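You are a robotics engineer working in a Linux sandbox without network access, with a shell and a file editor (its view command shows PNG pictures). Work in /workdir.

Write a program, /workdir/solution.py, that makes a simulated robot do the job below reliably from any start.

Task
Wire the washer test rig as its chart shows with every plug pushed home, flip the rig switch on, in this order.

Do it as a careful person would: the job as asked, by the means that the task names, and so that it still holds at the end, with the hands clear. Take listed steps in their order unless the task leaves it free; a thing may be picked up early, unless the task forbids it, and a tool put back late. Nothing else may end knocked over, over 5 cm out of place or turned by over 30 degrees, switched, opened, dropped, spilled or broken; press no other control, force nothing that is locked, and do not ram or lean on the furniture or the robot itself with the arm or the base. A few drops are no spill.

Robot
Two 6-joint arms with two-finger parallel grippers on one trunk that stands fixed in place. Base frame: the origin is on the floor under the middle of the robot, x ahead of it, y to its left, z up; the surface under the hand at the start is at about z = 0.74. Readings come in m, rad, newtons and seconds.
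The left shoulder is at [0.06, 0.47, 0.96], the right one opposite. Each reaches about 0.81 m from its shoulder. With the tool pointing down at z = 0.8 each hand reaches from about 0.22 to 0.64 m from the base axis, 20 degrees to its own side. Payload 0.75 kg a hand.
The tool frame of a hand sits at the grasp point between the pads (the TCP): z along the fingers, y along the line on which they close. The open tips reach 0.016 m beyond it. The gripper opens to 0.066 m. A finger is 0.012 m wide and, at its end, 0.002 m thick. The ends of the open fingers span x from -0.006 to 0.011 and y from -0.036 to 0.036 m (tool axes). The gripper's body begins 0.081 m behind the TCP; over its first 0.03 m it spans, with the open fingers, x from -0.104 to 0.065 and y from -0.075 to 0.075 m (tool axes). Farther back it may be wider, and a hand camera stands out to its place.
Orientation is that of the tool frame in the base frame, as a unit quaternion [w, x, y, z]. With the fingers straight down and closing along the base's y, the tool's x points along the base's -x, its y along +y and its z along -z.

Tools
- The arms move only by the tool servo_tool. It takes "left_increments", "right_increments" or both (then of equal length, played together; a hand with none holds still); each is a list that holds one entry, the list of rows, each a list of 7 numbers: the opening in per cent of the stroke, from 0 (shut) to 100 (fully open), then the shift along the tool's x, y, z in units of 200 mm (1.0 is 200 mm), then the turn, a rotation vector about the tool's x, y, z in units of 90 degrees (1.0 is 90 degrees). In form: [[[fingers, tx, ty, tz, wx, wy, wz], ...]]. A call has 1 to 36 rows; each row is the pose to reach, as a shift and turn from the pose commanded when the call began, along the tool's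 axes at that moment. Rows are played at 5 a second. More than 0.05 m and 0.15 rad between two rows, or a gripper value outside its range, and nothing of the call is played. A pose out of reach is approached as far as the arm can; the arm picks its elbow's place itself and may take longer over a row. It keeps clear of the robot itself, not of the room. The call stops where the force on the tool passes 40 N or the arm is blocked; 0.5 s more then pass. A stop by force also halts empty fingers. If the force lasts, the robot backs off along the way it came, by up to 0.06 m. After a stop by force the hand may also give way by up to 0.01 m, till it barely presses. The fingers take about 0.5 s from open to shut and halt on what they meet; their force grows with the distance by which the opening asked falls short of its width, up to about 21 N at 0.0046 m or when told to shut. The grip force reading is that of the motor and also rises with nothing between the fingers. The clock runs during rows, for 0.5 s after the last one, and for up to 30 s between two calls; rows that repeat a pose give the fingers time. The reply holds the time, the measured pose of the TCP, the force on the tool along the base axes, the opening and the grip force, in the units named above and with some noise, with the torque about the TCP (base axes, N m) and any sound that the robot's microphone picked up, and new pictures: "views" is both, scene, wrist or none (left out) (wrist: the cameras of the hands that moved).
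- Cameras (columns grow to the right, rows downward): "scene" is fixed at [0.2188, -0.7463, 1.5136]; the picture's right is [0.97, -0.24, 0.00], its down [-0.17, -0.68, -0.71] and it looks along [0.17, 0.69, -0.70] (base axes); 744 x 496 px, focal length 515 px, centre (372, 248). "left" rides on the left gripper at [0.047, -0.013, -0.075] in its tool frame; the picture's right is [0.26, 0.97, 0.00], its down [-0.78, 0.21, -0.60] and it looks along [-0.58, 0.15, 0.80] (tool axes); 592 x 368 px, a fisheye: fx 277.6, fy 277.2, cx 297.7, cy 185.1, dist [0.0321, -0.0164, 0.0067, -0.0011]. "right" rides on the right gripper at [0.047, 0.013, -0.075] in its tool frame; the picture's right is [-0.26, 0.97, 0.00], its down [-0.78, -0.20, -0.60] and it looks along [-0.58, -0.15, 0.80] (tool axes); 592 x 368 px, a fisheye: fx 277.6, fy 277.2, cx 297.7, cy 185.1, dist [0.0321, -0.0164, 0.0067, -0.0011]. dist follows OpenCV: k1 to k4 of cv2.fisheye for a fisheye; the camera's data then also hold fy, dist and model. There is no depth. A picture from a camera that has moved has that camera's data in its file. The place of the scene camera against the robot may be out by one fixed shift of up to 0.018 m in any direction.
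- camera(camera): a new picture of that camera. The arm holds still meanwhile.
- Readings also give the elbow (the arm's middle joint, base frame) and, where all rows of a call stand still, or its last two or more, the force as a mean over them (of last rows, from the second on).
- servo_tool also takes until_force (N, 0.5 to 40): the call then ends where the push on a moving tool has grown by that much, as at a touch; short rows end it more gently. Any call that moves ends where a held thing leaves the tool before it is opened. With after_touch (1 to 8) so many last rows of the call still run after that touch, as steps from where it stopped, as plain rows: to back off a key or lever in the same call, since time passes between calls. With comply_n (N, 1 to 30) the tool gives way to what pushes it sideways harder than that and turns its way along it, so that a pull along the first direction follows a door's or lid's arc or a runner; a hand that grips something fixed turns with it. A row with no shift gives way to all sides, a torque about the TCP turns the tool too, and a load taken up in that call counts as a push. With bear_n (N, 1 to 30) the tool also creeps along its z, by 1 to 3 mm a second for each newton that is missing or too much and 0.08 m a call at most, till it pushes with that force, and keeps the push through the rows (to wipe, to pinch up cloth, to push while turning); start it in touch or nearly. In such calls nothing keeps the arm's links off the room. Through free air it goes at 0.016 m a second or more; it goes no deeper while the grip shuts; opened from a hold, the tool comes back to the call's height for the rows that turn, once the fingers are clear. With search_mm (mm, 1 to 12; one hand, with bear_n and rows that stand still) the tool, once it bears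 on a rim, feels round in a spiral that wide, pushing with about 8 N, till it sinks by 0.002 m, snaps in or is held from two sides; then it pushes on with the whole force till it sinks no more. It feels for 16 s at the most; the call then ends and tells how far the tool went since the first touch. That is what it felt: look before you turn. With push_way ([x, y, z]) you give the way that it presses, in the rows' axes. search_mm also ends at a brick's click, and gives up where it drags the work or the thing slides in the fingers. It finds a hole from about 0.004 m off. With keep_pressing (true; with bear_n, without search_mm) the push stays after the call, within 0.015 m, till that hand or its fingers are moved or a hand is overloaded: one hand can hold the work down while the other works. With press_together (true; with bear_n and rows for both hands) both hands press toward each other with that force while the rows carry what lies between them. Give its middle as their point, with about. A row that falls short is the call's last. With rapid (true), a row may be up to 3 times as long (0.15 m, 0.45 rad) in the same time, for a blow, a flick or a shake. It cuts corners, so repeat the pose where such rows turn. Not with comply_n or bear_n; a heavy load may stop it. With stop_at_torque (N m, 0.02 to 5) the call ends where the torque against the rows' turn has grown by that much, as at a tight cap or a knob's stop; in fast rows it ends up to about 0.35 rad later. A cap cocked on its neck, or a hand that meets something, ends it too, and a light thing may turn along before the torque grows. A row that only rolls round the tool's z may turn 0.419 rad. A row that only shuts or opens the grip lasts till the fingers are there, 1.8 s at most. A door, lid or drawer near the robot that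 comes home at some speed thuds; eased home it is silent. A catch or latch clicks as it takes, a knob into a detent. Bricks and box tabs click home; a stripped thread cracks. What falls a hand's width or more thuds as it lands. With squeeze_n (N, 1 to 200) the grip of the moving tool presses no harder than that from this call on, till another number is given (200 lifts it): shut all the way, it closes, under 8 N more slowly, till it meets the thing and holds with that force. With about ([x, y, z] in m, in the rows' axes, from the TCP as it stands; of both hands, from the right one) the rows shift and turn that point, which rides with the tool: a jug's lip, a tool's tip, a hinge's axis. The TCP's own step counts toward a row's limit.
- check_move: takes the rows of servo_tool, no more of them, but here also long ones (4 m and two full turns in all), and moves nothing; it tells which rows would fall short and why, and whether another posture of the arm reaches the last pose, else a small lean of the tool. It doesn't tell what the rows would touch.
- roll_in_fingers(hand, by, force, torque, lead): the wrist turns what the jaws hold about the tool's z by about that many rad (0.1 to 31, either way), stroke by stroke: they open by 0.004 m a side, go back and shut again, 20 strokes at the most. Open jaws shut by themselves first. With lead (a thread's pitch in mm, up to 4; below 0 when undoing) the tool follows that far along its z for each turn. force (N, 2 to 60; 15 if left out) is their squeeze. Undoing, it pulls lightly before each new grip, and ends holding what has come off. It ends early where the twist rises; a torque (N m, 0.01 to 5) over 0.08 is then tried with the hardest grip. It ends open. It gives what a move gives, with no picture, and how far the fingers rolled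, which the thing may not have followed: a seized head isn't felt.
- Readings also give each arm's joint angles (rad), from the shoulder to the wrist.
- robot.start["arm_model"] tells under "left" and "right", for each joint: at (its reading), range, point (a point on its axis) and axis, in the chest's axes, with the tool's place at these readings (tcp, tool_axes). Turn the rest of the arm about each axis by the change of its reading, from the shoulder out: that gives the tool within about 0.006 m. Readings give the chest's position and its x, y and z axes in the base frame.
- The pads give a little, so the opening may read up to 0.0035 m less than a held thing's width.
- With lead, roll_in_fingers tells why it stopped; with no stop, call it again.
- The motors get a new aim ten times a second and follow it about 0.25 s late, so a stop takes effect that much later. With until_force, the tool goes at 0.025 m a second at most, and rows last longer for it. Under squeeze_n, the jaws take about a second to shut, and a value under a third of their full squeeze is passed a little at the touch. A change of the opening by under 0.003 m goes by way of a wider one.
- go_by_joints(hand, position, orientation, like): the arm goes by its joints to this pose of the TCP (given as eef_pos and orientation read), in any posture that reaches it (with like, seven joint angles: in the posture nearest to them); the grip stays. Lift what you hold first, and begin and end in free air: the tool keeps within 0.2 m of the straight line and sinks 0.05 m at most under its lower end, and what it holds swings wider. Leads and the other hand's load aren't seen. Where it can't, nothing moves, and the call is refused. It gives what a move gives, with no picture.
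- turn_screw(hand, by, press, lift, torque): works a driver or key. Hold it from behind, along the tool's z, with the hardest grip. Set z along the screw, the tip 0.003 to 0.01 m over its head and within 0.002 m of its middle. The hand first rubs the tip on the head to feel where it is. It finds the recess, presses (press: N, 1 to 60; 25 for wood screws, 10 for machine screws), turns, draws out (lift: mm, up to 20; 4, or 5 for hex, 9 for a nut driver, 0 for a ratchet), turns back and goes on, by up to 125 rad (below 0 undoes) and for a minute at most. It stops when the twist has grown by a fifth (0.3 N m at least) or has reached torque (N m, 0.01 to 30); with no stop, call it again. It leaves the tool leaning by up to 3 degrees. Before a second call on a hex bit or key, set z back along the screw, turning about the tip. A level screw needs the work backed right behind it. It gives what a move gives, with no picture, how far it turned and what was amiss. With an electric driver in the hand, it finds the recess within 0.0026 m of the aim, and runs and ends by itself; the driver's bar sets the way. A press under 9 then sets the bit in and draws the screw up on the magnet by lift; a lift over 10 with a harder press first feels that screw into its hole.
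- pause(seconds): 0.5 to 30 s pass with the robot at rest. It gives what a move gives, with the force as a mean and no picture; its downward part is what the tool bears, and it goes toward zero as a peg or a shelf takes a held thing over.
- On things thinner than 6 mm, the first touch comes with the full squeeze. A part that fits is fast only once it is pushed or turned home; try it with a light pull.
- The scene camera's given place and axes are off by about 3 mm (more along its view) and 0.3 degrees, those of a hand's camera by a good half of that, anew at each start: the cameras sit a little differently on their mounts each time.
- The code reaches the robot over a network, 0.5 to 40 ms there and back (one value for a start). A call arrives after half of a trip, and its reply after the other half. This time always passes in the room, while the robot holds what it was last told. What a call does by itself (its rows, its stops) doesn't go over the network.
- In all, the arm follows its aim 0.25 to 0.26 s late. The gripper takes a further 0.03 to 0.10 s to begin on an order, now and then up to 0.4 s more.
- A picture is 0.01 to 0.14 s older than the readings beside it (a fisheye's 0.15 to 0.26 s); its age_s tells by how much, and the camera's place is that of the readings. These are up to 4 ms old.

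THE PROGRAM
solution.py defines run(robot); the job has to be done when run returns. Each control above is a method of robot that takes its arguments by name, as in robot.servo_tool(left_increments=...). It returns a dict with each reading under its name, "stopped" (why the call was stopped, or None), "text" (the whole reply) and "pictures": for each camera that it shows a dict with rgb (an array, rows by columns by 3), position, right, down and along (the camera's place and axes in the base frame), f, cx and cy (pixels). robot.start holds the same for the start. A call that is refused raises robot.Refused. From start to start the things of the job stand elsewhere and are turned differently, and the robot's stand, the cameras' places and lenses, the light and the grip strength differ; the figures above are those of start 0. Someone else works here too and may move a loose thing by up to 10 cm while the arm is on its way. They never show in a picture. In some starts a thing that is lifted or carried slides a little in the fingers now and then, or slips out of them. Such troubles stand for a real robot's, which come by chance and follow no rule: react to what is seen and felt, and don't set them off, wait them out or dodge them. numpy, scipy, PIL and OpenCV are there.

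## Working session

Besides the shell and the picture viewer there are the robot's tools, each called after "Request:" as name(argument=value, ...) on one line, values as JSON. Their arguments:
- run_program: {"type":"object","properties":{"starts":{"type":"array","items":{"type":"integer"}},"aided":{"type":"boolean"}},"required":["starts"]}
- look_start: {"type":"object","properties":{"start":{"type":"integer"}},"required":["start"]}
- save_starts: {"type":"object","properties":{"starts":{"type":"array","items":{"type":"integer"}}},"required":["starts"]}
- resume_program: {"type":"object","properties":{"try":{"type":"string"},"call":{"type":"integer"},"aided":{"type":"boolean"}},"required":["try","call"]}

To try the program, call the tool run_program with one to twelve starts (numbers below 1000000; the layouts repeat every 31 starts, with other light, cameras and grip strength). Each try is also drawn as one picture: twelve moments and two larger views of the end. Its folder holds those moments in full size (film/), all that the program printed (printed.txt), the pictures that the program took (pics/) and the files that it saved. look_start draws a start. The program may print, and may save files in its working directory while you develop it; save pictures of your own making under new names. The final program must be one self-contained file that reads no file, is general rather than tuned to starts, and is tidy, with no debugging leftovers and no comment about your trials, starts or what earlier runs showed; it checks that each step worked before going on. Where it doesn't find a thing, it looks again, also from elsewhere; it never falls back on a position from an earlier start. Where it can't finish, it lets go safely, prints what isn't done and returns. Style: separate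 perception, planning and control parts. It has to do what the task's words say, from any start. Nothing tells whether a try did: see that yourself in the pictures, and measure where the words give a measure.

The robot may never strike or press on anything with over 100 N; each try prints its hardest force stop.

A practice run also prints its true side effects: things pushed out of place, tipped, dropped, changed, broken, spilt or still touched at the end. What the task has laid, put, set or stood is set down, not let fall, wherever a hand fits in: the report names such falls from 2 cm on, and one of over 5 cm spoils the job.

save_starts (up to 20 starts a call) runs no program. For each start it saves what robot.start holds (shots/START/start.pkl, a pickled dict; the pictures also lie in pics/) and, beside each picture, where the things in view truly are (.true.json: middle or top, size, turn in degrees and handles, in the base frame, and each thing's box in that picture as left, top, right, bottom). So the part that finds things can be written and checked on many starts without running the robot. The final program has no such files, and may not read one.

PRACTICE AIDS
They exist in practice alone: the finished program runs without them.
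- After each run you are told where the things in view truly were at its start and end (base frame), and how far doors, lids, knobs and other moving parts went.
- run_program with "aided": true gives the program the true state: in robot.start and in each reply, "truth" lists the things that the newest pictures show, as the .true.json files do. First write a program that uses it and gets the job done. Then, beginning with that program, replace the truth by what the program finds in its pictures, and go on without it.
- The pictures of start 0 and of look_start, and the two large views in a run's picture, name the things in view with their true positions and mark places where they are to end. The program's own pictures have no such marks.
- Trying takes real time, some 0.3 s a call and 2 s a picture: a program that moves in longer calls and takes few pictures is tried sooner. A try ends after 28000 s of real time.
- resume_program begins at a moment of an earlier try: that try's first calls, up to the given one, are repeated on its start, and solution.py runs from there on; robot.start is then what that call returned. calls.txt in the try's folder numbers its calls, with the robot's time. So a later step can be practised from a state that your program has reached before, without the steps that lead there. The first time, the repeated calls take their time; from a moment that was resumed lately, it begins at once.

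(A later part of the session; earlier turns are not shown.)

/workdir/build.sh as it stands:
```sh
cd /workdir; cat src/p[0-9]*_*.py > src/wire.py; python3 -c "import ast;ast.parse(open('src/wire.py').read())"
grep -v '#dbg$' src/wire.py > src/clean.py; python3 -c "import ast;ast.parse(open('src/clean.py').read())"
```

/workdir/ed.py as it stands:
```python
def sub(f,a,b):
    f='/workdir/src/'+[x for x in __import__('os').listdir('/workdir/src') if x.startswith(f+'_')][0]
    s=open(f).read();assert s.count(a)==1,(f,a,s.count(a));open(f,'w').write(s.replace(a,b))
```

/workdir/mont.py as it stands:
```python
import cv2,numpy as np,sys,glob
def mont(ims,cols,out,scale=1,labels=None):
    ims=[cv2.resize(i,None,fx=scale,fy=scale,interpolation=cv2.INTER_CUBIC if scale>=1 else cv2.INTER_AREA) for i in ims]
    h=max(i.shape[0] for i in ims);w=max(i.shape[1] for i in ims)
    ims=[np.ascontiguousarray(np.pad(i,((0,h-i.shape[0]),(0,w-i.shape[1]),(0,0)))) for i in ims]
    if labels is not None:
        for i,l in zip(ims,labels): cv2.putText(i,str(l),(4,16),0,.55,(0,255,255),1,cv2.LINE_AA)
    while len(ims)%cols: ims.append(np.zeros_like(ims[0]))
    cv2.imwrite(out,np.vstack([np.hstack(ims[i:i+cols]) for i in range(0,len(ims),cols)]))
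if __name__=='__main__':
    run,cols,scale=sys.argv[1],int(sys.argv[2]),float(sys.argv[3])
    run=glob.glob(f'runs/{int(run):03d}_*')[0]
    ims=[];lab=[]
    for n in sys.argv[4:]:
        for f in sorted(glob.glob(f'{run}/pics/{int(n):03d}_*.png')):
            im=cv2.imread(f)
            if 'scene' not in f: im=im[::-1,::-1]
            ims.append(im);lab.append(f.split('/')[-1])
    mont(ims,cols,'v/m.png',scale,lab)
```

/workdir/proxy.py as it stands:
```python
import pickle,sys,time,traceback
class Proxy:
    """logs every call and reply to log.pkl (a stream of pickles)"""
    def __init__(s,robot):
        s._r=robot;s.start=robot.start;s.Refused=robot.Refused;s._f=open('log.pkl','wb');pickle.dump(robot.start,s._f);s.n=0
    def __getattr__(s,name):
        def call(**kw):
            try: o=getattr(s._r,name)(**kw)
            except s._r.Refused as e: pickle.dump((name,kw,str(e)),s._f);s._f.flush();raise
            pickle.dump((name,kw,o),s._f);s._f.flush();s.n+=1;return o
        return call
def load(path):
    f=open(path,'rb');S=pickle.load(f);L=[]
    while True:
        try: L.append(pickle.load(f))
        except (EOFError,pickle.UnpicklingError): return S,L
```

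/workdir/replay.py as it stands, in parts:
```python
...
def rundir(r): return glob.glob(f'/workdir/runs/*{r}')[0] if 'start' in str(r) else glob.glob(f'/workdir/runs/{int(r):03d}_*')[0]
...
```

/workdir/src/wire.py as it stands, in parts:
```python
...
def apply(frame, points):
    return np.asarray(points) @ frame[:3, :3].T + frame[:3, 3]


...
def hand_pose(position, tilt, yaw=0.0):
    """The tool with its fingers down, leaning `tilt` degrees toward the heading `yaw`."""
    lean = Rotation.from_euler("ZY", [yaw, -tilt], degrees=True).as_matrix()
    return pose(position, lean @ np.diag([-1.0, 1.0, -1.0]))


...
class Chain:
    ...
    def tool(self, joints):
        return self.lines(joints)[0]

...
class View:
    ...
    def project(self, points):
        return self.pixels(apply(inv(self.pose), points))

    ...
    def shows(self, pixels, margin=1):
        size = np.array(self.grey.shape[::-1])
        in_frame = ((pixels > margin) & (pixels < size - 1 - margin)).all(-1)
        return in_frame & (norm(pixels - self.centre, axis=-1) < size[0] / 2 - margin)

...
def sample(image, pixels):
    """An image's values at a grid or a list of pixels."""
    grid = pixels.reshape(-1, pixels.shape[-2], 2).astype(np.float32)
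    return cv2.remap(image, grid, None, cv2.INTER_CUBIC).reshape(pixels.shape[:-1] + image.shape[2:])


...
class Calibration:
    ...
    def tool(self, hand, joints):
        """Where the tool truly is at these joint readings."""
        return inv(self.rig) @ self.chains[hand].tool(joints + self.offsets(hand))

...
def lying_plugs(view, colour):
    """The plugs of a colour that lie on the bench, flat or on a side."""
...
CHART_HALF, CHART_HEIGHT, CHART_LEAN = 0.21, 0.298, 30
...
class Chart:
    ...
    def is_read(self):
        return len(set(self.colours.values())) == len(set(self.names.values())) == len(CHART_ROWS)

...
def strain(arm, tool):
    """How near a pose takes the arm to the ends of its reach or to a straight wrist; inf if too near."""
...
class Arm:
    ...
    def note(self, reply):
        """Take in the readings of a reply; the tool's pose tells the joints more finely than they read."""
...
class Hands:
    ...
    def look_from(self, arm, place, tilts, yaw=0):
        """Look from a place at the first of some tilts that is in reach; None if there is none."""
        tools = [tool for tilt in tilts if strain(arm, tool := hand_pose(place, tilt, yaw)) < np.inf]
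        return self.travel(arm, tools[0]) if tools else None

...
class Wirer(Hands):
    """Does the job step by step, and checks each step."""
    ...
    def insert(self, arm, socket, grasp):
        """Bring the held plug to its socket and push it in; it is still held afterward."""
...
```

```bash
cd /workdir; cat src/p7_job.py; cat summ.py; cat devtools.py
```

```text
# ======================================================================================
# Control: getting about and looking
# ======================================================================================
class Hands:
    """Both arms, of which one at a time is over the bench, and what their cameras have seen."""

    def __init__(self, robot):
        self.calibration = Calibration({hand: Chain(robot.start, hand) for hand in ("left", "right")})
        self.arms = [Arm(robot, hand, self.calibration) for hand in self.calibration.chains]
        self.eyes = Eyes(self.calibration)
        self.unparked = list(self.arms)
        self.sockets = []

    def from_base(self, tool):
        return inv(self.calibration.rig) @ tool

    def park(self, arm):
        arm.move(*way_up(arm), self.from_base(hand_pose([0.30, 0.45 * arm.side, 1.02], 5)), speed=0.2, hold=0)
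        self.unparked = [other for other in self.unparked if other is not arm]

    def travel(self, arm, goal, grip=FULL_OPENING):
        """Bring a hand to a pose over the bench, with the other one out of the way, and look."""
        for other in self.unparked:
            if other is not arm:
                self.park(other)
        self.unparked = [arm]
        way = way_up(arm) if norm(arm.tool[:2, 3] - goal[:2, 3]) > 0.06 else []
        if not arm.move(*way, goal, grip=grip, speed=0.2, views="wrist"):
            arm.move(*way_up(arm), goal, speed=0.1, views="wrist")
        return self.look(arm)

    def look(self, arm):
        if arm.hand not in arm.reply["pictures"]:
            arm.set_grip(arm.grip, 1, views="wrist")
        view = self.eyes.place(arm.hand, arm.joints, arm.reply["pictures"][arm.hand])
        if view:
            arm.trim_to(view)
            if not arm.holds_plug():
                self.eyes.note_plugs(view, self.sockets)
        return view

    def look_at(self, place, away, arm=None, tilt=12, yaw=0):
        """Look at a place between the open fingers, if it may be with this arm, tilt and heading."""
        return self.travel(*vantage(self.arms, arm or self.unparked[-1], place, away, tilt, yaw))

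    def look_from(self, arm, place, tilts, yaw=0):
        """Look from a place at the first of some tilts that is in reach; None if there is none."""
        tools = [tool for tilt in tilts if strain(arm, tool := hand_pose(place, tilt, yaw)) < np.inf]
        return self.travel(arm, tools[0]) if tools else None

    def find_rig(self, arm):
        for x, y, z, tilt in ((0.36, 0.2, 0.96, 35), (0.34, 0.08, 0.98, 30), (0.34, 0.3, 0.94, 40), (0.3, 0.15, 1, 25)):
            if self.travel(arm, self.from_base(hand_pose([x, y * arm.side, z], tilt)), grip=0):
                return
        raise Trouble(f"the {arm.hand} hand's camera didn't find the rig")

    def read_chart(self, arm, chart, aside, z):
        """Look at the chart from before its names, if it isn't read yet."""
        place = [-0.14, chart.names_y + aside, z]
        if not chart.is_read() and (view := self.look_from(arm, place, (30, 38), -8 * arm.side)):
            chart.read(view, self.calibration.rig)
            log("chart", len(chart.colours), len(chart.names), chart.names_y)  #dbg

    def survey(self):
        """Find the rig with each hand, read its plates and the chart, and see where the plugs lie."""
        chart = Chart()
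        for arm in self.arms:
            self.find_rig(arm)
            views = [self.look_from(arm, [-0.15, 0.03 * arm.side, 0.14], (40, 30))]
            self.read_chart(arm, chart, 0, 0.25)
            views += [self.look_from(arm, [-0.17, y * arm.side, 0.17], (0, 10, 20, 30)) for y in (0.08, 0.25, 0.42)]
            arm.mount = find_mount([view for view in views if view], arm.chain.tool(arm.joints))
        for arm, z, aside in itertools.product(self.arms[::-1], (0.22, 0.29), (0, -0.05, 0.05, 0.12, -0.12)):
            self.read_chart(arm, chart, aside, z)
        for away, y in itertools.product((0.08, 0.05, 0.12), PLATE_SOCKETS):
            if y not in self.eyes.plates.values():
                self.look_at([0, y, SOCKET_Z + 0.02], away, tilt=36)
        if not chart.is_read() or len(self.eyes.plates) < len(PLATE_SOCKETS):
            raise Trouble("the chart or the plates could not be read")
        for letter, y in CONTROLLER_SOCKETS.items():
            colour, name = chart.colours[letter], chart.names[letter]
            self.sockets += [Socket(letter, y, colour), Socket(name, self.eyes.plates[name], colour)]

    def search(self):
        """Look over the bench from one place after another until every loose plug is known."""
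        for x, z, spots in ((-0.17, 0.17, (0.08, 0.25, 0.42)), (-0.11, 0.14, (0.0, 0.16, 0.33, 0.5)),
                            (-0.25, 0.16, (0.04, 0.2, 0.36, 0.52))):
            for arm, y in itertools.product(self.arms, spots):
                sides = {np.sign(sum(socket.y for socket in self.sockets if socket.colour == colour))
                         for colour in self.eyes.missing(self.sockets)}
                if arm.side in sides or sides and y < 0.2:
                    self.look_from(arm, [x, y * arm.side, z], (0, 10, 20, 30))

    def find_again(self, view, plug, within):
        """A loose plug as this picture shows it."""
        found = nearest(lying_plugs(view, plug.colour), plug.at, within)
        if found is None:
            self.eyes.forget(plug)
            snap(view, plug.pose, "lost")  #dbg
            raise Trouble(f"the {plug.colour} plug isn't where it was")
        log("  seen", found.at * 1000, heading(found.pose), "fit", found.fit, "up", found.pose[2, 2], "marks", view.n)  #dbg
        snap(view, found.pose, "seen")  #dbg
        return found


# ======================================================================================
# Control: the job
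# ======================================================================================
MAX_TRIES = 7


class Wirer(Hands):
    """Does the job step by step, and checks each step."""

    # ---------------------------------------------------------------- taking a plug
    def plan(self, plug, socket):
        solids = solids_of(self.sockets)
        plan = plan_move(self.arms, plug, socket.home, solids)
        if plan is None or plan.cost > 7:
            others = [other for plugs in self.eyes.loose.values() for other in plugs if norm(other.at - plug.at) > 0.01]
            plan = plan_relay(self.arms, plug, socket, solids, others) or plan
        if plan is None:
            raise Trouble(f"no hand can take the {plug.colour} plug")
        log("  plan", plan.arm.hand, plan.cost, plan.tilt, plan.setback, plan.swivel, plan.goal[:3, 3] * 1000)  #dbg
        return plan

    def stroke(self, arm, entry, end):
        """Come down with the fingers shut, and sweep sideways."""
        arm.move(entry @ pose([0, 0, -0.03]), grip=0, speed=0.08)
        arm.move(entry @ pose([0, 0, -0.008]), speed=0.08, hold=1)
        arm.move(entry, end, speed=0.04, hold=1, free=False)
        log("  stroke", (apply(entry, FINGERTIP)) * 1000, apply(end, FINGERTIP) * 1000, arm.miss(end, FINGERTIP) * 1000, arm.force)  #dbg

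    def uncover(self, plug, plan, views):
        """Sweep other leads off a plug; returns the plug and the latest picture of it."""
        taken, view = leads_over(views, plug, np.arange(0.004, 0.04, 0.002), 0.036), views[-1]
        for gap in (0.001, -0.0005, -0.0015, -0.0025):
            if (stroke := clearing_stroke(taken, plug, plan, gap)) is None:
                break
            self.stroke(plan.arm, *stroke[:2])
            plan.arm.move(stroke[2], grip=HOVER_OPENING, speed=0.04, free=False, views="wrist")
            view = self.look(plan.arm)
            plug = self.find_again(view, plug, 0.03)
            taken = leads_over([view], plug, [0.0105, 0.0125], PLUG_HALF[1] - 0.002)
        return plug, view

    def close_on(self, arm, plug, tool, opening):
        """Lower the open fingers round a plug, to the pose `tool`, and shut them."""
        above = tool @ pose([0, 0, -0.016])
        is_low = norm(arm.miss(above, FINGERTIP)) < 0.012
        arm.approach(above @ pose([0, 0, -0.008]), above, FINGERTIP, 0.002, 0 if is_low else 2, grip=opening, speed=0.08)
        arm.move(tool, speed=0.05, hold=1, free=False)
        log("  down", arm.miss(tool, FINGERTIP) * 1000, arm.force)  #dbg
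        if norm(arm.miss(tool, FINGERTIP)) < 0.006:
            arm.set_grip(0)
        log("  shut", arm.opening * 1000)  #dbg
        if not arm.holds_plug():
            arm.set_grip(opening)
            arm.move(tool @ pose([0, 0, -HOVER]), speed=0.08)
            raise Trouble(f"the fingers didn't get hold of the {plug.colour} plug")

    def pick(self, plug, plan, overview):
        """Take a plug off the bench as planned; returns the tool's pose in the plug's frame."""
        arm = plan.arm
        view = self.travel(arm, plan.tool_at(plug) @ pose([0, 0, -HOVER]), grip=HOVER_OPENING)
        plug = self.find_again(view, plug, 0.025)
        if abs(plug.pose[2, 2]) < 0.5:
            self.stroke(arm, *tipping_stroke(plug, plan))
            raise Trouble(f"the {plug.colour} plug lay on its side")
        plug, view = self.uncover(plug, plan, [overview, view])
        tool, opening = fitted_grasp(plug, plan, room_beside(view, plug))
        log("  room", np.array(room_beside(view, plug)) * 1000)  #dbg
        if pose_cost(arm, tool, opening, solids_of(self.sockets)) == np.inf:
            raise Trouble(f"the {plug.colour} plug lies otherwise than it seemed")
        self.close_on(arm, plug, tool, opening)
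        self.eyes.forget(plug)
        return squared_grasp(plug, plan.swivel, arm.tool)

    # ---------------------------------------------------------------- with a plug in the hand
    def carry(self, arm, poses, **options):
        arrived = arm.move(*poses, speed=0.1, **options)
        if not arm.holds_plug():
            raise Trouble("the plug slipped out of the fingers")
        if not arrived:
            raise Trouble("the hand was held back")

    def measure_grasp(self, arm, colour, grasp):
        """The tool's pose in the frame of the held plug, as the camera shows it."""
        view = self.look(arm)
        plug = held_plug(view, colour, arm.tool @ inv(grasp))
        log("  held", plug.fit, twist(grasp @ inv(arm.tool) @ plug.pose) * 1000, "marks", view.n)  #dbg
        snap(view, plug.pose, "held")  #dbg
        return inv(plug.pose) @ arm.tool if plug.fit > 0.5 else grasp

    def let_go(self, arm):
        """Open the fingers, draw the hand back along them, and look."""
        arm.relax()
        for _ in range(3):
            if arm.opening < RELEASE_OPENING - 0.005:
                arm.set_grip(RELEASE_OPENING, 2)
        arm.move(arm.tool @ pose([0, 0, -HOVER]), speed=0.08, views="wrist")
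        return self.look(arm)

    def lay_down(self, arm, tool, grasp):
        """Set the held plug on the bench, with the tool turned as at `tool` and at its place."""
        tool = on_bench(tool, grasp)
        way = [pose([min(CARRY_X - arm.tool[0, 3], 0), 0, 0]) @ arm.tool, pose([0, 0, CARRY_Z - PLUG_HALF[2]]) @ tool]
        arm.move(*[at for at in way if strain(arm, at) < np.inf], pose([0, 0, 0.008]) @ tool, speed=0.1, hold=1)
        arm.move(tool, speed=0.04, free=False)
        self.let_go(arm)

    def enter(self, arm, aim, grasp):
        """Feed the nose in as if the socket were where `aim` puts the plug; True if it went in."""
        def tool_at(depth):
            return pose([depth - NOSE_LENGTH, 0, 0]) @ aim @ grasp

        nose = apply(inv(grasp), NOSE_TIP)
        arm.approach(tool_at(-0.011), tool_at(-0.004), nose, [0.003, 0.0012, 0.0013], 3, speed=0.04)
        arm.move(tool_at(0.009), speed=0.02, hold=1, free=False)
        log("   feed", (apply(arm.tool, nose) - [0, *aim[1:3, 3]]) * 1000, arm.force)  #dbg
        if apply(arm.tool, nose)[0] < 0.004:
            arm.shove(0.002, 0)
            log("   feed", (apply(arm.tool, nose) - [0, *aim[1:3, 3]]) * 1000, arm.force)  #dbg
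        return apply(arm.tool, nose)[0] > 0.004 and arm.holds_plug()

    def push_home(self, arm, socket, grasp):
        """Push a plug whose nose is in its socket until it snaps; False if it proves not to be in."""
        nose = apply(inv(grasp), NOSE_TIP)
        for distance, force in [(0.003, 4)] + [(0.0012, 2)] * 10:
            moved = arm.shove(distance, force)
            depth, *aside = apply(arm.tool, nose) - [0, socket.y, SOCKET_Z]
            log("   push", np.r_[depth, aside] * 1000, arm.force, moved, arm.heard("snap"))  #dbg
            socket.latched = arm.heard("snap")
            if socket.latched or not moved or depth > NOSE_LENGTH + 0.003 or not arm.holds_plug():
                break
            if depth < 0.0055 and norm(aside) > 0.003:
                return False
        return socket.latched or depth > 0.0055 or not moved

    def insert(self, arm, socket, grasp):
        """Bring the held plug to its socket and push it in; it is still held afterward."""
        before = pose([-NOSE_LENGTH - STAND_OFF, 0, 0]) @ socket.home
        path = [way @ grasp for way in carry_path(arm.tool @ inv(grasp), socket.home)]
        path = [pose([0, 0, 0.015]) @ arm.tool] + [way for way in path if strain(arm, way) < np.inf]
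        for y, z in ((0, 0), (0, 0), (0, -0.002), (0, 0.002), (0.0015, 0), (-0.0015, 0)):
            self.carry(arm, [*path, pose([-0.008, 0, 0]) @ before @ grasp, before @ grasp], views="wrist")
            grasp, path = self.measure_grasp(arm, socket.colour, grasp), []
            if pose_cost(arm, socket.home @ grasp, 2 * PLUG_HALF[1], solids_of(self.sockets)) == np.inf:
                break
            if self.enter(arm, pose([0, y, z]) @ socket.home, grasp) and self.push_home(arm, socket, grasp):
                return
        raise Trouble(f"the {socket.colour} plug didn't go into {socket.name}")

    # ---------------------------------------------------------------- plugs that are in
    def push_again(self, plug, socket):
        """Take hold of a plug that stands out of its socket and push it; returns a picture of it."""
        plan = plan_move(self.arms, plug, socket.home, solids_of(other for other in self.sockets if other is not socket))
        if plan is None:
            raise Trouble(f"no hand can take the plug in {socket.name}")
        grasp = grasp_pose(plan.tilt, plan.setback)
        view = self.travel(plan.arm, level(plug.pose) @ grasp @ pose([0, 0, -HOVER]), grip=RELEASE_OPENING)
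        plug = seated_plug(view, socket.colour, socket.home)
        if socket.has_home(plug) or plug.fit < 0.5:
            return view
        self.close_on(plan.arm, plug, level(plug.pose) @ grasp, RELEASE_OPENING)
        self.push_home(plan.arm, socket, inv(level(plug.pose)) @ plan.arm.tool)
        return self.let_go(plan.arm)

    def secure(self, socket, view):
        """See that a plug is home: look from elsewhere if it doesn't show well, and push again if it stands out."""
        fits = []
        for tilt, yaw in ((24, 0), (36, 15), (12, -15), (24, 0), (None, None)):
            plug = seated_plug(view, socket.colour, socket.home)
            log("  seated", socket.name, plug.fit, twist(inv(socket.home) @ plug.pose) * 1000)  #dbg
            snap(view, plug.pose, "in " + socket.name)  #dbg
            fits.append(plug.fit)
            if socket.has_home(plug):
                socket.latched = True
                return
            if max(fits[-2:]) < 0.25 and len(fits) > 1:
                socket.filled = socket.latched = False
                raise Trouble(f"there is no plug in {socket.name}")
            if plug.fit > 0.6:
                socket.latched = False
                view = self.push_again(plug, socket) if tilt else view
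            elif tilt:
                view = self.look_at(socket.home[:3, 3], 0.05, tilt=tilt, yaw=yaw)

    def inspect(self):
        """Look once more at every plug that was put in, since later work may have pulled on its lead."""
        side = self.unparked[-1].side
        unseen = sorted((socket for socket in self.sockets if socket.filled), key=lambda socket: -side * socket.y)
        while unseen:
            first = unseen[0]
            near = [socket for socket in unseen if abs(socket.y - first.y) < 0.11]
            view = self.look_at([-PLUG_HALF[0], np.mean([socket.y for socket in near]), SOCKET_Z], 0.09, tilt=24)
            for socket in near:
                plug = seated_plug(view, socket.colour, socket.home)
                log("  inspect", socket.name, plug.fit, twist(inv(socket.home) @ plug.pose) * 1000)  #dbg
                snap(view, plug.pose, "ok " + socket.name)  #dbg
                if socket.has_home(plug):
                    socket.latched = True
                    unseen.remove(socket)
            if first in unseen:
                unseen.remove(first)
                self.attempt(self.secure, first, self.look_at(first.home[:3, 3], 0.05, tilt=24))

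    # ---------------------------------------------------------------- the wiring
    def attempt(self, action, *arguments):
        """Do a step that may fail; False if it did."""
        try:
            action(*arguments)
        except Trouble as trouble:
            print(f"Setback: {trouble}.")
            log("TROUBLE", trouble)  #dbg
            return False
        return True

    def wire(self, plug, socket):
        """One try at bringing a plug into its socket, or at least to a better place on the bench."""
        log("wire", plug.colour, socket.name, plug.at * 1000, heading(plug.pose))  #dbg
        likely = plan_move(self.arms, plug, socket.home, FIXED_SOLIDS, (20, 35))
        overview = self.look_at(plug.at, 0.11, likely and likely.arm)
        plug = self.find_again(overview, plug, 0.12)
        plan = self.plan(plug, socket)
        grasp = self.pick(plug, plan, overview)
        arm, picked_at = plan.arm, plan.arm.tool
        try:
            if plan.goal[2, 3] < SOCKET_Z:
                self.carry(arm, [pose([0, 0, CARRY_Z - PLUG_HALF[2]]) @ picked_at])
                return self.lay_down(arm, plan.goal @ grasp, grasp)
            self.insert(arm, socket, grasp)
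        except Trouble:
            if arm.holds_plug():
                self.lay_down(arm, picked_at, grasp)
            raise
        socket.filled = True
        self.secure(socket, self.let_go(arm))

    def wire_all(self):
        """Fill the empty sockets, as far as their plugs can be found and the tries last."""
        while empty := [socket for socket in self.sockets if not socket.filled and socket.tries < MAX_TRIES]:
            self.search()
            pairs = [pair for pair in pair_up(self.sockets, self.eyes.loose) if pair[1] in empty]
            if not pairs:
                return
            plug, socket = next_pair(pairs, self.sockets, self.unparked[-1].side)
            socket.tries += 1
            socket.setbacks += not self.attempt(self.wire, plug, socket)

    # ---------------------------------------------------------------- the switch
    def flip_switch(self):
        """Push the lever over with the shut fingertips, a little farther at each try; True once it is on."""
        arm, tool = switch_pose(self.arms)
        watch = pose([-0.03, 0, 0.045]) @ tool
        for end in (-0.002, 0, 0.002):
            if switch_is_on(self.travel(arm, watch)):
                return True
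            arm.move(pose([-0.034, 0, 0.004]) @ tool, grip=0, speed=0.08)
            arm.approach(pose([-0.032, 0, 0]) @ tool, pose([-0.022, 0, 0]) @ tool, FINGERTIP, 0.0015, 2, speed=0.05)
            for x in np.linspace(-0.010, end, 3):
                moved = arm.move(pose([x, 0, 0]) @ tool, speed=0.03, hold=1, free=False)
                log("   flip", apply(arm.tool, FINGERTIP) * 1000, arm.force)  #dbg
                if arm.heard("click") or not moved:
                    break
            arm.move(pose([-0.02, 0, 0.003]) @ tool, watch, speed=0.08)
        return switch_is_on(self.travel(arm, watch))

    def is_wired(self):
        return bool(self.sockets) and all(socket.latched for socket in self.sockets)


def run(robot):
    robot = Proxy(robot)  #dbg
    wirer = Wirer(robot)
    switched_on = False
    try:
        wirer.survey()
        for _ in range(4):
            wirer.wire_all()
            wirer.inspect()
            if wirer.is_wired():
                switched_on = wirer.flip_switch()
                break
    except Trouble as trouble:
        print(f"Stopped: {trouble}.")
    for arm in wirer.unparked:
        wirer.attempt(wirer.park, arm)
    if switched_on:
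        print("Done: every plug is home and the rig is switched on.")
    else:
        unwired = [socket.name for socket in wirer.sockets if not socket.latched] if wirer.sockets else ["all"]
        print(f"Not done: the rig is not switched on; sockets left to wire: {', '.join(unwired) or 'none'}.")
import sys,glob,re,numpy as np
for d in sorted(sum([glob.glob(f'runs/{int(a):03d}_*') for a in sys.argv[1:]],[])):
    L=open(d+'/log.txt').read().splitlines();print('==',d,L[-1][:15])
    cur='';mx=0;near=0;snaps=0
    for i,l in enumerate(L):
        b=l[15:].strip();w=b.split()
        if not w: continue
        n=[float(x) for x in re.findall(r'-?\d+\.?\d*',b)]
        if w[0]=='wire': cur=' '.join(b.split('[')[0].split()[1:])
        show=False
        if w[0] in('TROUBLE','STOPPED','REFUSED','stroke') or w[0]=='TEXT' and 'click' not in b: show=True
        if w[0]=='mount': show=n[3]>.8
        if w[0]=='chart': show=n[1]<6
        if w[0]=='plan': show=n[0]>4.5 or n[-1]<40
        if w[0]=='seen': show=n[4]<.78
        if w[0]=='held': show=n[0]<.62 or abs(n[1])>3.5 or abs(n[2])>1 or abs(n[3])>3.5 or abs(n[5])>100
        if w[0]=='feed': show=n[0]<4
        if w[0]=='down': show=np.linalg.norm(n[:3])>3
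        if w[0]=='push':
            mx=max(mx,np.linalg.norm(n[3:6]));snaps+=b.endswith('True')
            show=not b.endswith('True') and 'push' not in L[i+1]
        if w[0] in('seated','inspect'): show=n[0]<.7 or n[1]<-1.8
        if w[0]=='near': near+=1
        if w[0]=='switch': show=.15<n[0]<.85
        if show: print(l[:4],cur,'|',b[:130])
    print('  max push %.0f near %d snaps %d'%(mx,near,snaps))
import pickle,time,os,sys,numpy as np,cv2
np.set_printoptions(suppress=True,linewidth=200,precision=1)
N=[0,0.];T0=time.time();IMS=[]
def log(*a):
    with open('log.txt','a') as f:
        print('%4d %4.0f %4.0f'%(N[0],N[1],time.time()-T0),*[('%.3f'%x if abs(x)<1 else '%.1f'%x) if isinstance(x,float) else x for x in a],file=f)
def _apply(T,P): return np.asarray(P)@T[:3,:3].T+T[:3,3]
def snap(v,P,tag,size=150,span=.04):
    u=v.project(P[:3,3]);r=span/np.linalg.norm(P[:3,3]-v.pose[:3,3])*v.focal[0];s=size/2/r
    A=np.array([[-s,0,size/2+s*u[0]],[0,-s,size/2+s*u[1]]])
    im=cv2.warpAffine(np.clip(255*(v.rgb[...,::-1]/255.)**.7,0,255).astype(np.uint8),A,(size,size),flags=cv2.INTER_CUBIC)
    X=np.array([[x,y,z] for x in (-.0133,.0133) for y in (-.0093,.0093) for z in (-.0073,.0073)]+[[.026,y,.004] for y in (-.006,.006)])
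    if tag!='switch':
        for a in (v.project(_apply(P,X))@A[:,:2].T+A[:,2]).round().astype(int): cv2.circle(im,tuple(a),1,(255,255,255),-1)
    cv2.putText(im,f'{N[0]} {tag}',(2,12),0,.4,(0,255,255),1,cv2.LINE_AA);IMS.append(im)
    L=IMS+[IMS[0]*0]*(-len(IMS)%12)
    cv2.imwrite('crops.jpg',np.vstack([np.hstack(L[i:i+12]) for i in range(0,len(L),12)]),[1,90])
class Proxy:
    def __init__(s,robot):
        s._r=robot;s.start=robot.start;s.Refused=robot.Refused;s._f=open('log.pkl','wb');pickle.dump(robot.start,s._f)
    def __getattr__(s,name):
        def call(**kw):
            try: o=getattr(s._r,name)(**kw)
            except s._r.Refused as e: log('REFUSED',e);raise
            pickle.dump((name,kw,o),s._f);s._f.flush();N[0]+=1;N[1]=o.get('t',N[1])
            if o.get('stopped'): log('STOPPED',o['stopped'][:150])
            for l in o['text'].split('\n'):
                if not l.startswith(('left','right','t:','chest','stop','heard: snap','picture')) and l.strip(): log('TEXT',l[:200])
            return o
        return call
```

```bash
cd /workdir; cat > e1.py <<'EOF'
from ed import sub
sub('p2','''    def camera(self, hand, joints, view):
        """Where the camera truly is, and how that changes (6 x n) with the unknowns."""''','''    def camera(self, hand, joints, read):
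        """Where a camera that is read to be at `read` truly is, and how that changes (6 x n) with the unknowns."""''')
sub('p2','inv(chain.tool(joints)) @ view.read @ step','inv(chain.tool(joints)) @ read @ step')
sub('p2','''        camera, rates = self.camera(hand, joints, view)
        return camera, rates @''','''        camera, rates = self.camera(hand, joints, view.read)
        return camera, rates @''')
sub('p2','self.sightings.append((hand, joints, view, view.pose,','self.sightings.append((hand, joints, view.read, view.pose,')
sub('p2','''            for hand, joints, view, fitted, strength, pull in self.sightings:
                camera, rates = self.camera(hand, joints, view)''','''            for hand, joints, read, fitted, strength, pull in self.sightings:
                camera, rates = self.camera(hand, joints, read)''')
EOF
python3 e1.py; sh build.sh; grep -h chart runs/01[234]*/log.txt | awk '{print $1,$5,$6,$7}' | tr '\n' ';'; ls runs | tail -25; cat vw.py; cat replay.py; cat t5.py
```

```text
4 6 6 ;4 6 2 ;11 6 2 ;16 6 2 ;17 6 2 ;18 6 5 ;19 6 5 ;20 6 5 ;21 6 5 ;23 6 5 ;24 6 5 ;4 6 3 -0.161;11 6 6 -0.164;4 6 6 -0.088;10 3 6 0.003;14 4 6 0.003;15 4 6 0.003;16 6 6 0.003;4 6 6 -0.117;4 4 6 -0.007;11 4 6 -0.007;15 4 6 -0.005;16 4 6 -0.005;17 6 6 -0.007;4 6 6 -0.056;4 0 0 0.000;11 0 0 0.000;15 2 6 0.036;16 2 6 0.036;17 2 6 0.036;18 2 6 0.036;19 2 6 0.036;21 3 6 0.036;22 3 6 0.036;23 6 6 0.037;4 4 6 -0.032;11 4 6 -0.033;15 4 6 -0.033;16 4 6 -0.033;17 6 6 -0.035;4 6 3 -0.160;11 6 3 -0.160;15 6 3 -0.160;16 6 3 -0.160;17 6 6 -0.164;4 0 0 0.000;11 0 0 0.000;15 0 0 0.000;16 0 0 0.000;17 6 6 0.023;10 6 6 -0.060;4 0 0 0.000;11 0 0 0.000;15 0 0 0.000;16 0 0 0.000;17 6 6 0.011;4 6 5 -0.144;11 6 6 -0.146;4 6 6 -0.090;4 5 6 -0.041;11 5 6 -0.042;15 5 6 -0.042;16 5 6 -0.042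;17 6 6 -0.043;4 6 5 -0.141;11 6 6 -0.143;006_start22
006_start5
007_start2
008_start2
009_start3
010_start3
011_start3
012_start3
012_start4
013_start35
013_start36
013_start41
013_start54
014_start62
014_start63
014_start64
014_start68
014_start69
014_start70
014_start71
014_start73
014_start74
014_start75
014_start77
014_start80
import sys,glob,pickle,numpy as np
from mont import mont
from proxy import load
run=glob.glob(f'runs/*{sys.argv[1]}')[0] if 'start' in sys.argv[1] else glob.glob(f'runs/{int(sys.argv[1]):03d}_*')[0]
S,L=load(run+'/log.pkl');ims=[];lab=[]
for n in sys.argv[4:]:
    for h,p in L[int(n)-1][2]['pictures'].items():
        im=np.clip(255*(p['rgb'][...,::-1]/255.)**.75,0,255).astype(np.uint8)
        ims.append(im if h=='scene' else im[::-1,::-1]);lab.append(f'{n} {h}')
mont(ims,int(sys.argv[2]),'v/m.png',float(sys.argv[3]),lab)
import sys,glob,pickle,os;sys.path.insert(0,'/workdir/src')
import wire
from wire import *
from proxy import load
np.set_printoptions(suppress=True,linewidth=220,precision=1)
def rundir(r): return glob.glob(f'/workdir/runs/*{r}')[0] if 'start' in str(r) else glob.glob(f'/workdir/runs/{int(r):03d}_*')[0]
def replay(r,fresh=False):
    d=rundir(r);f=d+'/views.pkl'
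    if os.path.exists(f) and not fresh: return pickle.load(open(f,'rb'))
    S,L=load(d+'/log.pkl')
    class R: start=S
    W=Wirer(R);V={}
    for i,(name,kw,o) in enumerate(L):
        for a in W.arms:
            if a.hand+'_increments' in kw:
                a.note(o)
                if a.hand in o['pictures']:
                    v=W.eyes.place(a.hand,a.joints,o['pictures'][a.hand])
                    if v: v.hand,v.tool,v.opening,v.joints,v.rig=a.hand,a.tool,a.opening,a.joints,W.calibration.rig;V[i+1]=v
    pickle.dump(V,open(f,'wb'));return V
import sys;sys.path.insert(0,'src')
from wire import *;import wire
import pickle,time,json,glob
rg=pickle.load(open('rigs0.pkl','rb'))
CH=dict(A=('BLUE',.395),B=('RED',.195),C=('PURPLE',-.395),D=('GREEN',.295),E=('ORANGE',-.295),F=('YELLOW',-.195))
PU=()
for i in range(31):
    class R: start=pickle.load(open(f'shots/{i}/start.pkl','rb'))
    W=Wirer(R);x0,y0=(rg[i,'left'][0]+rg[i,'right'][0])[:2]/2;W.calibration.values[:2]=x0,y0
    for l,(c,y) in CH.items(): W.sockets+=[Socket(l,CONTROLLER_SOCKETS[l],c),Socket(c[0].lower(),y,c)]
    for f in glob.glob(f'shots/{i}/pics/*.true.json'):
        for t in json.load(open(f))['things']:
            if t['name'].endswith('plug'):
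                c=t['name'].split()[0].upper();p=Plug(c,pose([t['centre'][0]-x0,t['centre'][1]-y0,.008],[0,0,np.radians(t["yaw"]+90)]))
                if not nearest(W.eyes.loose[c],p.at,.01): W.eyes.loose[c].append(p)
    if i in PU or len(W.eyes.loose['PURPLE'])<2:
        o=sorted(W.eyes.loose['ORANGE'],key=lambda p:-p.at[1]);W.eyes.loose['PURPLE']=[Plug('PURPLE',pose([-.10,o[0].at[1]+.055,.008])),Plug('PURPLE',pose([-.10,o[1].at[1]-.055,.008]))]
    out="";t=time.time();sd=-1;wire.log=lambda *a:C.append(a[1]);C=[]
    while pairs:=pair_up(W.sockets,W.eyes.loose):
        p,s=next_pair(pairs,W.sockets,sd);pl=plan_move(W.arms,p,s.home,solids_of(W.sockets))
        out+=f' {s.name}:'+('NONE' if pl is None else f'{pl.arm.hand[0]}{pl.tilt}'+('b' if pl.setback else '')+(f'/{pl.swivel}' if pl.swivel else '')+(f'({pl.cost:.0f})' if pl.cost>1.5 else ''))
        if pl is None:
            r=plan_relay(W.arms,p,s,solids_of(W.sockets),[]);out+='' if r is None else f'>{r.arm.hand[0]}{r.cost:.0f}'
        s.filled=True;W.eyes.forget(p)
        for q in W.eyes.loose[s.colour]: q.pose=drawn_after(q,s)
        sd=pl.arm.side if pl else sd
    print(i,'%.2f %.2f'%(x0,y0),"%.2f"%C[0],out,'%.0fs'%(time.time()-t))
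```

```bash
cd /workdir; for d in runs/014*; do echo $d $(grep -h chart $d/log.txt | awk '{print $1":"$5"/"$6"@"$7}'); done; python3 vw.py 014_start69 3 0.8 4 11 15 16 17 2
```

```text
runs/014_start62 4:4/6@-0.007 11:4/6@-0.007 15:4/6@-0.005 16:4/6@-0.005 17:6/6@-0.007
runs/014_start63 4:6/6@-0.056
runs/014_start64 4:0/0@0.000 11:0/0@0.000 15:2/6@0.036 16:2/6@0.036 17:2/6@0.036 18:2/6@0.036 19:2/6@0.036 21:3/6@0.036 22:3/6@0.036 23:6/6@0.037
runs/014_start68 4:4/6@-0.032 11:4/6@-0.033 15:4/6@-0.033 16:4/6@-0.033 17:6/6@-0.035
runs/014_start69 4:6/3@-0.160 11:6/3@-0.160 15:6/3@-0.160 16:6/3@-0.160 17:6/6@-0.164
runs/014_start70 4:0/0@0.000 11:0/0@0.000 15:0/0@0.000 16:0/0@0.000 17:6/6@0.023
runs/014_start71 10:6/6@-0.060
runs/014_start73 4:0/0@0.000 11:0/0@0.000 15:0/0@0.000 16:0/0@0.000 17:6/6@0.011
runs/014_start74 4:6/5@-0.144 11:6/6@-0.146
runs/014_start75 4:6/6@-0.090
runs/014_start77 4:5/6@-0.041 11:5/6@-0.042 15:5/6@-0.042 16:5/6@-0.042 17:6/6@-0.043
runs/014_start80 4:6/5@-0.141 11:6/6@-0.143
```

View /workdir/v/m.png

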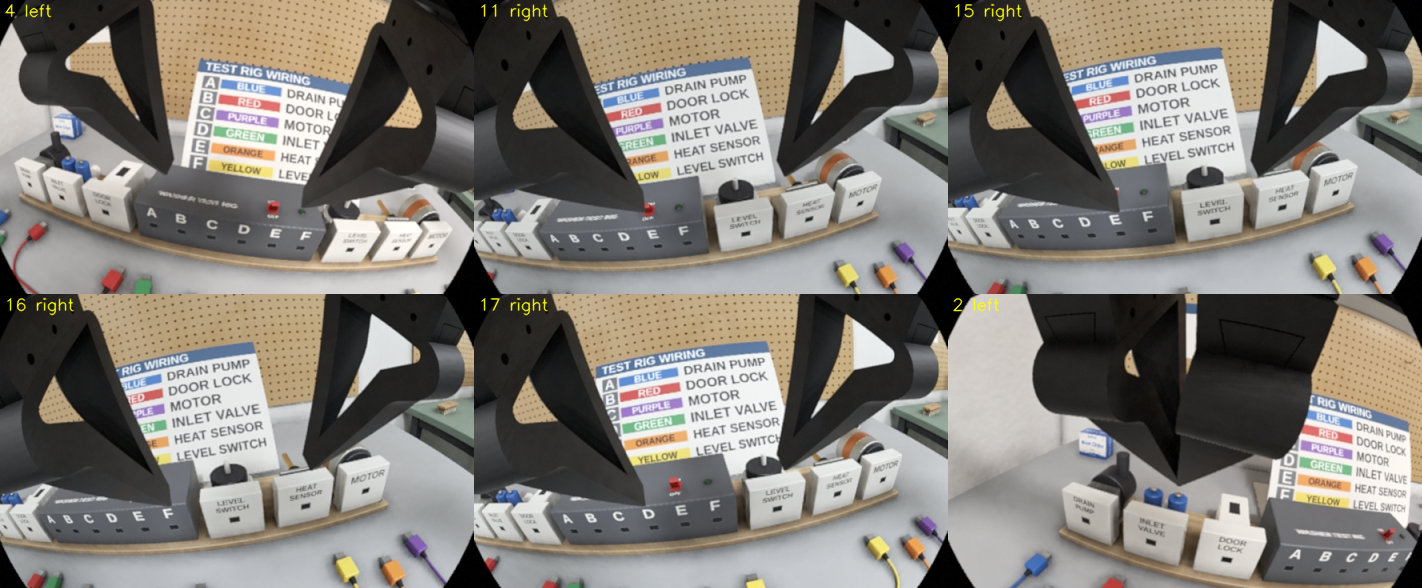

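```bash
cd /workdir; cat > e1.py <<'EOF'
from ed import sub
sub('p4','''    `names_y` tells where along the rig the names are to be seen.''','''    `y` tells where along the rig the chart's writing has its middle.''')
sub('p4','        self.names_y = 0.0','        self.y = 0.0')
sub('p4','self.names_y = apply(placed.pose @ inv(view.pose), [0, -0.07, CHART_HEIGHT / 2])[1]','self.y = apply(placed.pose @ inv(view.pose), [0, 0.01, CHART_HEIGHT / 2])[1]')
sub('p7','''        """Look at the chart from before its names, if it isn't read yet."""
        place = [-0.14, chart.names_y + aside, z]
        if not chart.is_read() and (view := self.look_from(arm, place, (30, 38), -8 * arm.side)):''','''        """Look at the chart between the fingers, if it isn't read yet."""
        place = [-0.18, chart.y + aside, z]
        if not chart.is_read() and (view := self.look_from(arm, place, (22, 30, 38), -8 * arm.side)):''')
sub('p7','len(chart.names), chart.names_y)','len(chart.names), chart.y)')
sub('p7','(0.22, 0.29), (0, -0.05, 0.05, 0.12, -0.12)):','(0.22, 0.29), (0, 0.09, -0.09, 0.04, -0.04)):')
EOF
python3 e1.py; sh build.sh; cat > t7.py <<'EOF'
import sys;sys.path.insert(0,'src')
from wire import *;import wire
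import pickle
rg=pickle.load(open('rigs0.pkl','rb'))
for i in range(0,31,3):
    class R: start=pickle.load(open(f'shots/{i}/start.pkl','rb'))
    W=Wirer(R);x0,y0=(rg[i,'left'][0]+rg[i,'right'][0])[:2]/2;W.calibration.values[:2]=x0,y0
    print(i,'%.2f %.2f'%(x0,y0),[[[t for t in (15,22,30,38) if strain(a,hand_pose([-.18,y,z],t,-8*a.side))<np.inf][:1] for y in (-.12,0,.12)] for a in W.arms for z in (.22,.25,.29)])
EOF
python3 t7.py
```

```text
0 0.54 -0.01 [[[], [15], [15]], [[], [15], [15]], [[], [15], [15]], [[15], [15], []], [[15], [15], []], [[15], [15], []]]
3 0.49 -0.06 [[[], [15], [15]], [[], [15], [15]], [[], [22], [15]], [[15], [15], [15]], [[15], [15], [22]], [[15], [15], [30]]]
6 0.54 0.05 [[[30], [15], [15]], [[30], [15], [15]], [[38], [15], [15]], [[15], [15], []], [[15], [22], []], [[15], [30], []]]
9 0.54 -0.09 [[[], [38], [15]], [[], [38], [15]], [[], [], [15]], [[15], [15], [15]], [[15], [15], [15]], [[15], [15], [22]]]
12 0.55 0.10 [[[15], [15], [15]], [[15], [15], [15]], [[22], [15], [15]], [[15], [], []], [[15], [], []], [[15], [], []]]
15 0.54 -0.05 [[[], [15], [15]], [[], [22], [15]], [[], [30], [15]], [[15], [15], [30]], [[15], [15], [30]], [[15], [15], [38]]]
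18 0.50 -0.14 [[[], [], [15]], [[], [], [15]], [[], [], [15]], [[15], [15], [15]], [[15], [15], [15]], [[15], [15], [15]]]
21 0.54 -0.01 [[[], [15], [15]], [[], [15], [15]], [[], [15], [15]], [[15], [15], []], [[15], [15], []], [[15], [15], []]]
24 0.50 -0.04 [[[], [15], [15]], [[], [15], [15]], [[], [22], [15]], [[15], [15], [22]], [[15], [15], [30]], [[15], [15], [38]]]
27 0.49 -0.05 [[[], [15], [15]], [[], [15], [15]], [[], [22], [15]], [[15], [15], [15]], [[15], [15], [22]], [[15], [15], [30]]]
30 0.49 -0.05 [[[], [15], [15]], [[], [15], [15]], [[], [22], [15]], [[15], [15], [22]], [[15], [15], [22]], [[15], [15], [30]]]
```

```bash
cd /workdir; cat > an28.py <<'EOF'
from replay import *
import gc
for r in ['013_start35','013_start36','013_start41','013_start54','014_start64','014_start69','014_start70','014_start73','014_start77','014_start74']:
    S,L=load(rundir(r)+'/log.pkl');L=L[:60]
    class R: start=S
    W=Wirer(R);B=[];O=[];Y=[]
    for i,(name,kw,o) in enumerate(L):
        for a in W.arms:
            if a.hand+'_increments' in kw:
                a.note(o)
                if a.hand in o['pictures'] and i<16:
                    v=W.eyes.place(a.hand,a.joints,o['pictures'][a.hand])
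                    if not v: continue
                    bal=cv2.GaussianBlur(v.rgb/v.white,(0,0),.6).astype(np.float32);hsv=cv2.cvtColor(bal,cv2.COLOR_RGB2HSV)
                    P=np.array([[x,y,z] for y in np.arange(-.4,.4,.005) for x,z in ((-.012,.008),(-.006,.016))]);px=v.project(P);px=px[v.shows(px,3)]
                    if len(px): h=sample(hsv,px);B+=list(h[(h[:,2]>50)&(h[:,1]>.2)])
                    for c,A in (('ORANGE',O),('YELLOW',Y)):
                        for p in lying_plugs(v,c):
                            if p.fit>.8: A+=list(sample(hsv,v.project(apply(p.pose,[[x,y,.008] for x in(-.008,0,.008) for y in(-.005,0,.005)]))))
    f=lambda A:np.percentile(np.array(A)*[1,100,1],[3,50,97],0).T.round().astype(int).tolist()
    print(r,'board',f(B),'or',f(O),'ye',f(Y));del S,L,W;gc.collect()
EOF
python3 an28.py
```

```text
013_start35 board [[31, 33, 35], [30, 41, 47], [70, 103, 135]] or [[23, 25, 29], [69, 78, 81], [165, 197, 222]] ye [[48, 53, 54], [50, 66, 73], [175, 195, 219]]
013_start36 board [[31, 33, 35], [30, 41, 46], [59, 88, 124]] or [[21, 23, 26], [56, 80, 81], [167, 191, 217]] ye [[46, 49, 50], [66, 69, 74], [161, 210, 241]]
013_start41 board [[31, 33, 34], [31, 40, 46], [69, 103, 134]] or [[20, 22, 26], [63, 78, 80], [151, 175, 209]] ye [[51, 51, 59], [62, 66, 67], [224, 235, 247]]
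013_start54 board [[31, 33, 35], [29, 42, 50], [56, 91, 144]] or [[22, 24, 28], [51, 78, 80], [182, 197, 230]] ye [[47, 51, 53], [63, 68, 72], [160, 209, 260]]
014_start64 board [[31, 33, 35], [31, 41, 46], [64, 102, 134]] or [[22, 24, 27], [70, 79, 80], [177, 194, 207]] ye [[47, 50, 52], [57, 68, 72], [177, 207, 225]]
014_start69 board [[31, 33, 34], [30, 39, 44], [76, 114, 162]] or [[22, 29, 30], [70, 75, 81], [176, 228, 246]] ye [[49, 52, 52], [56, 63, 67], [204, 238, 252]]
014_start70 board [[31, 33, 35], [32, 41, 46], [67, 99, 132]] or [[21, 25, 28], [64, 78, 82], [169, 205, 218]] ye [[49, 52, 52], [61, 66, 69], [208, 221, 242]]
014_start73 board [[31, 33, 35], [31, 40, 47], [71, 105, 142]] or [[23, 27, 29], [60, 77, 79], [159, 197, 223]] ye [[52, 53, 53], [57, 63, 65], [201, 232, 241]]
014_start77 board [[31, 33, 34], [31, 38, 43], [82, 142, 186]] or [[26, 31, 41], [64, 71, 76], [229, 248, 249]] ye [[52, 62, 64], [50, 58, 66], [235, 253, 257]]
014_start74 board [[31, 33, 35], [32, 41, 46], [76, 112, 148]] or [[21, 24, 28], [61, 78, 82], [164, 184, 223]] ye [[49, 51, 52], [53, 67, 71], [184, 210, 233]]
```

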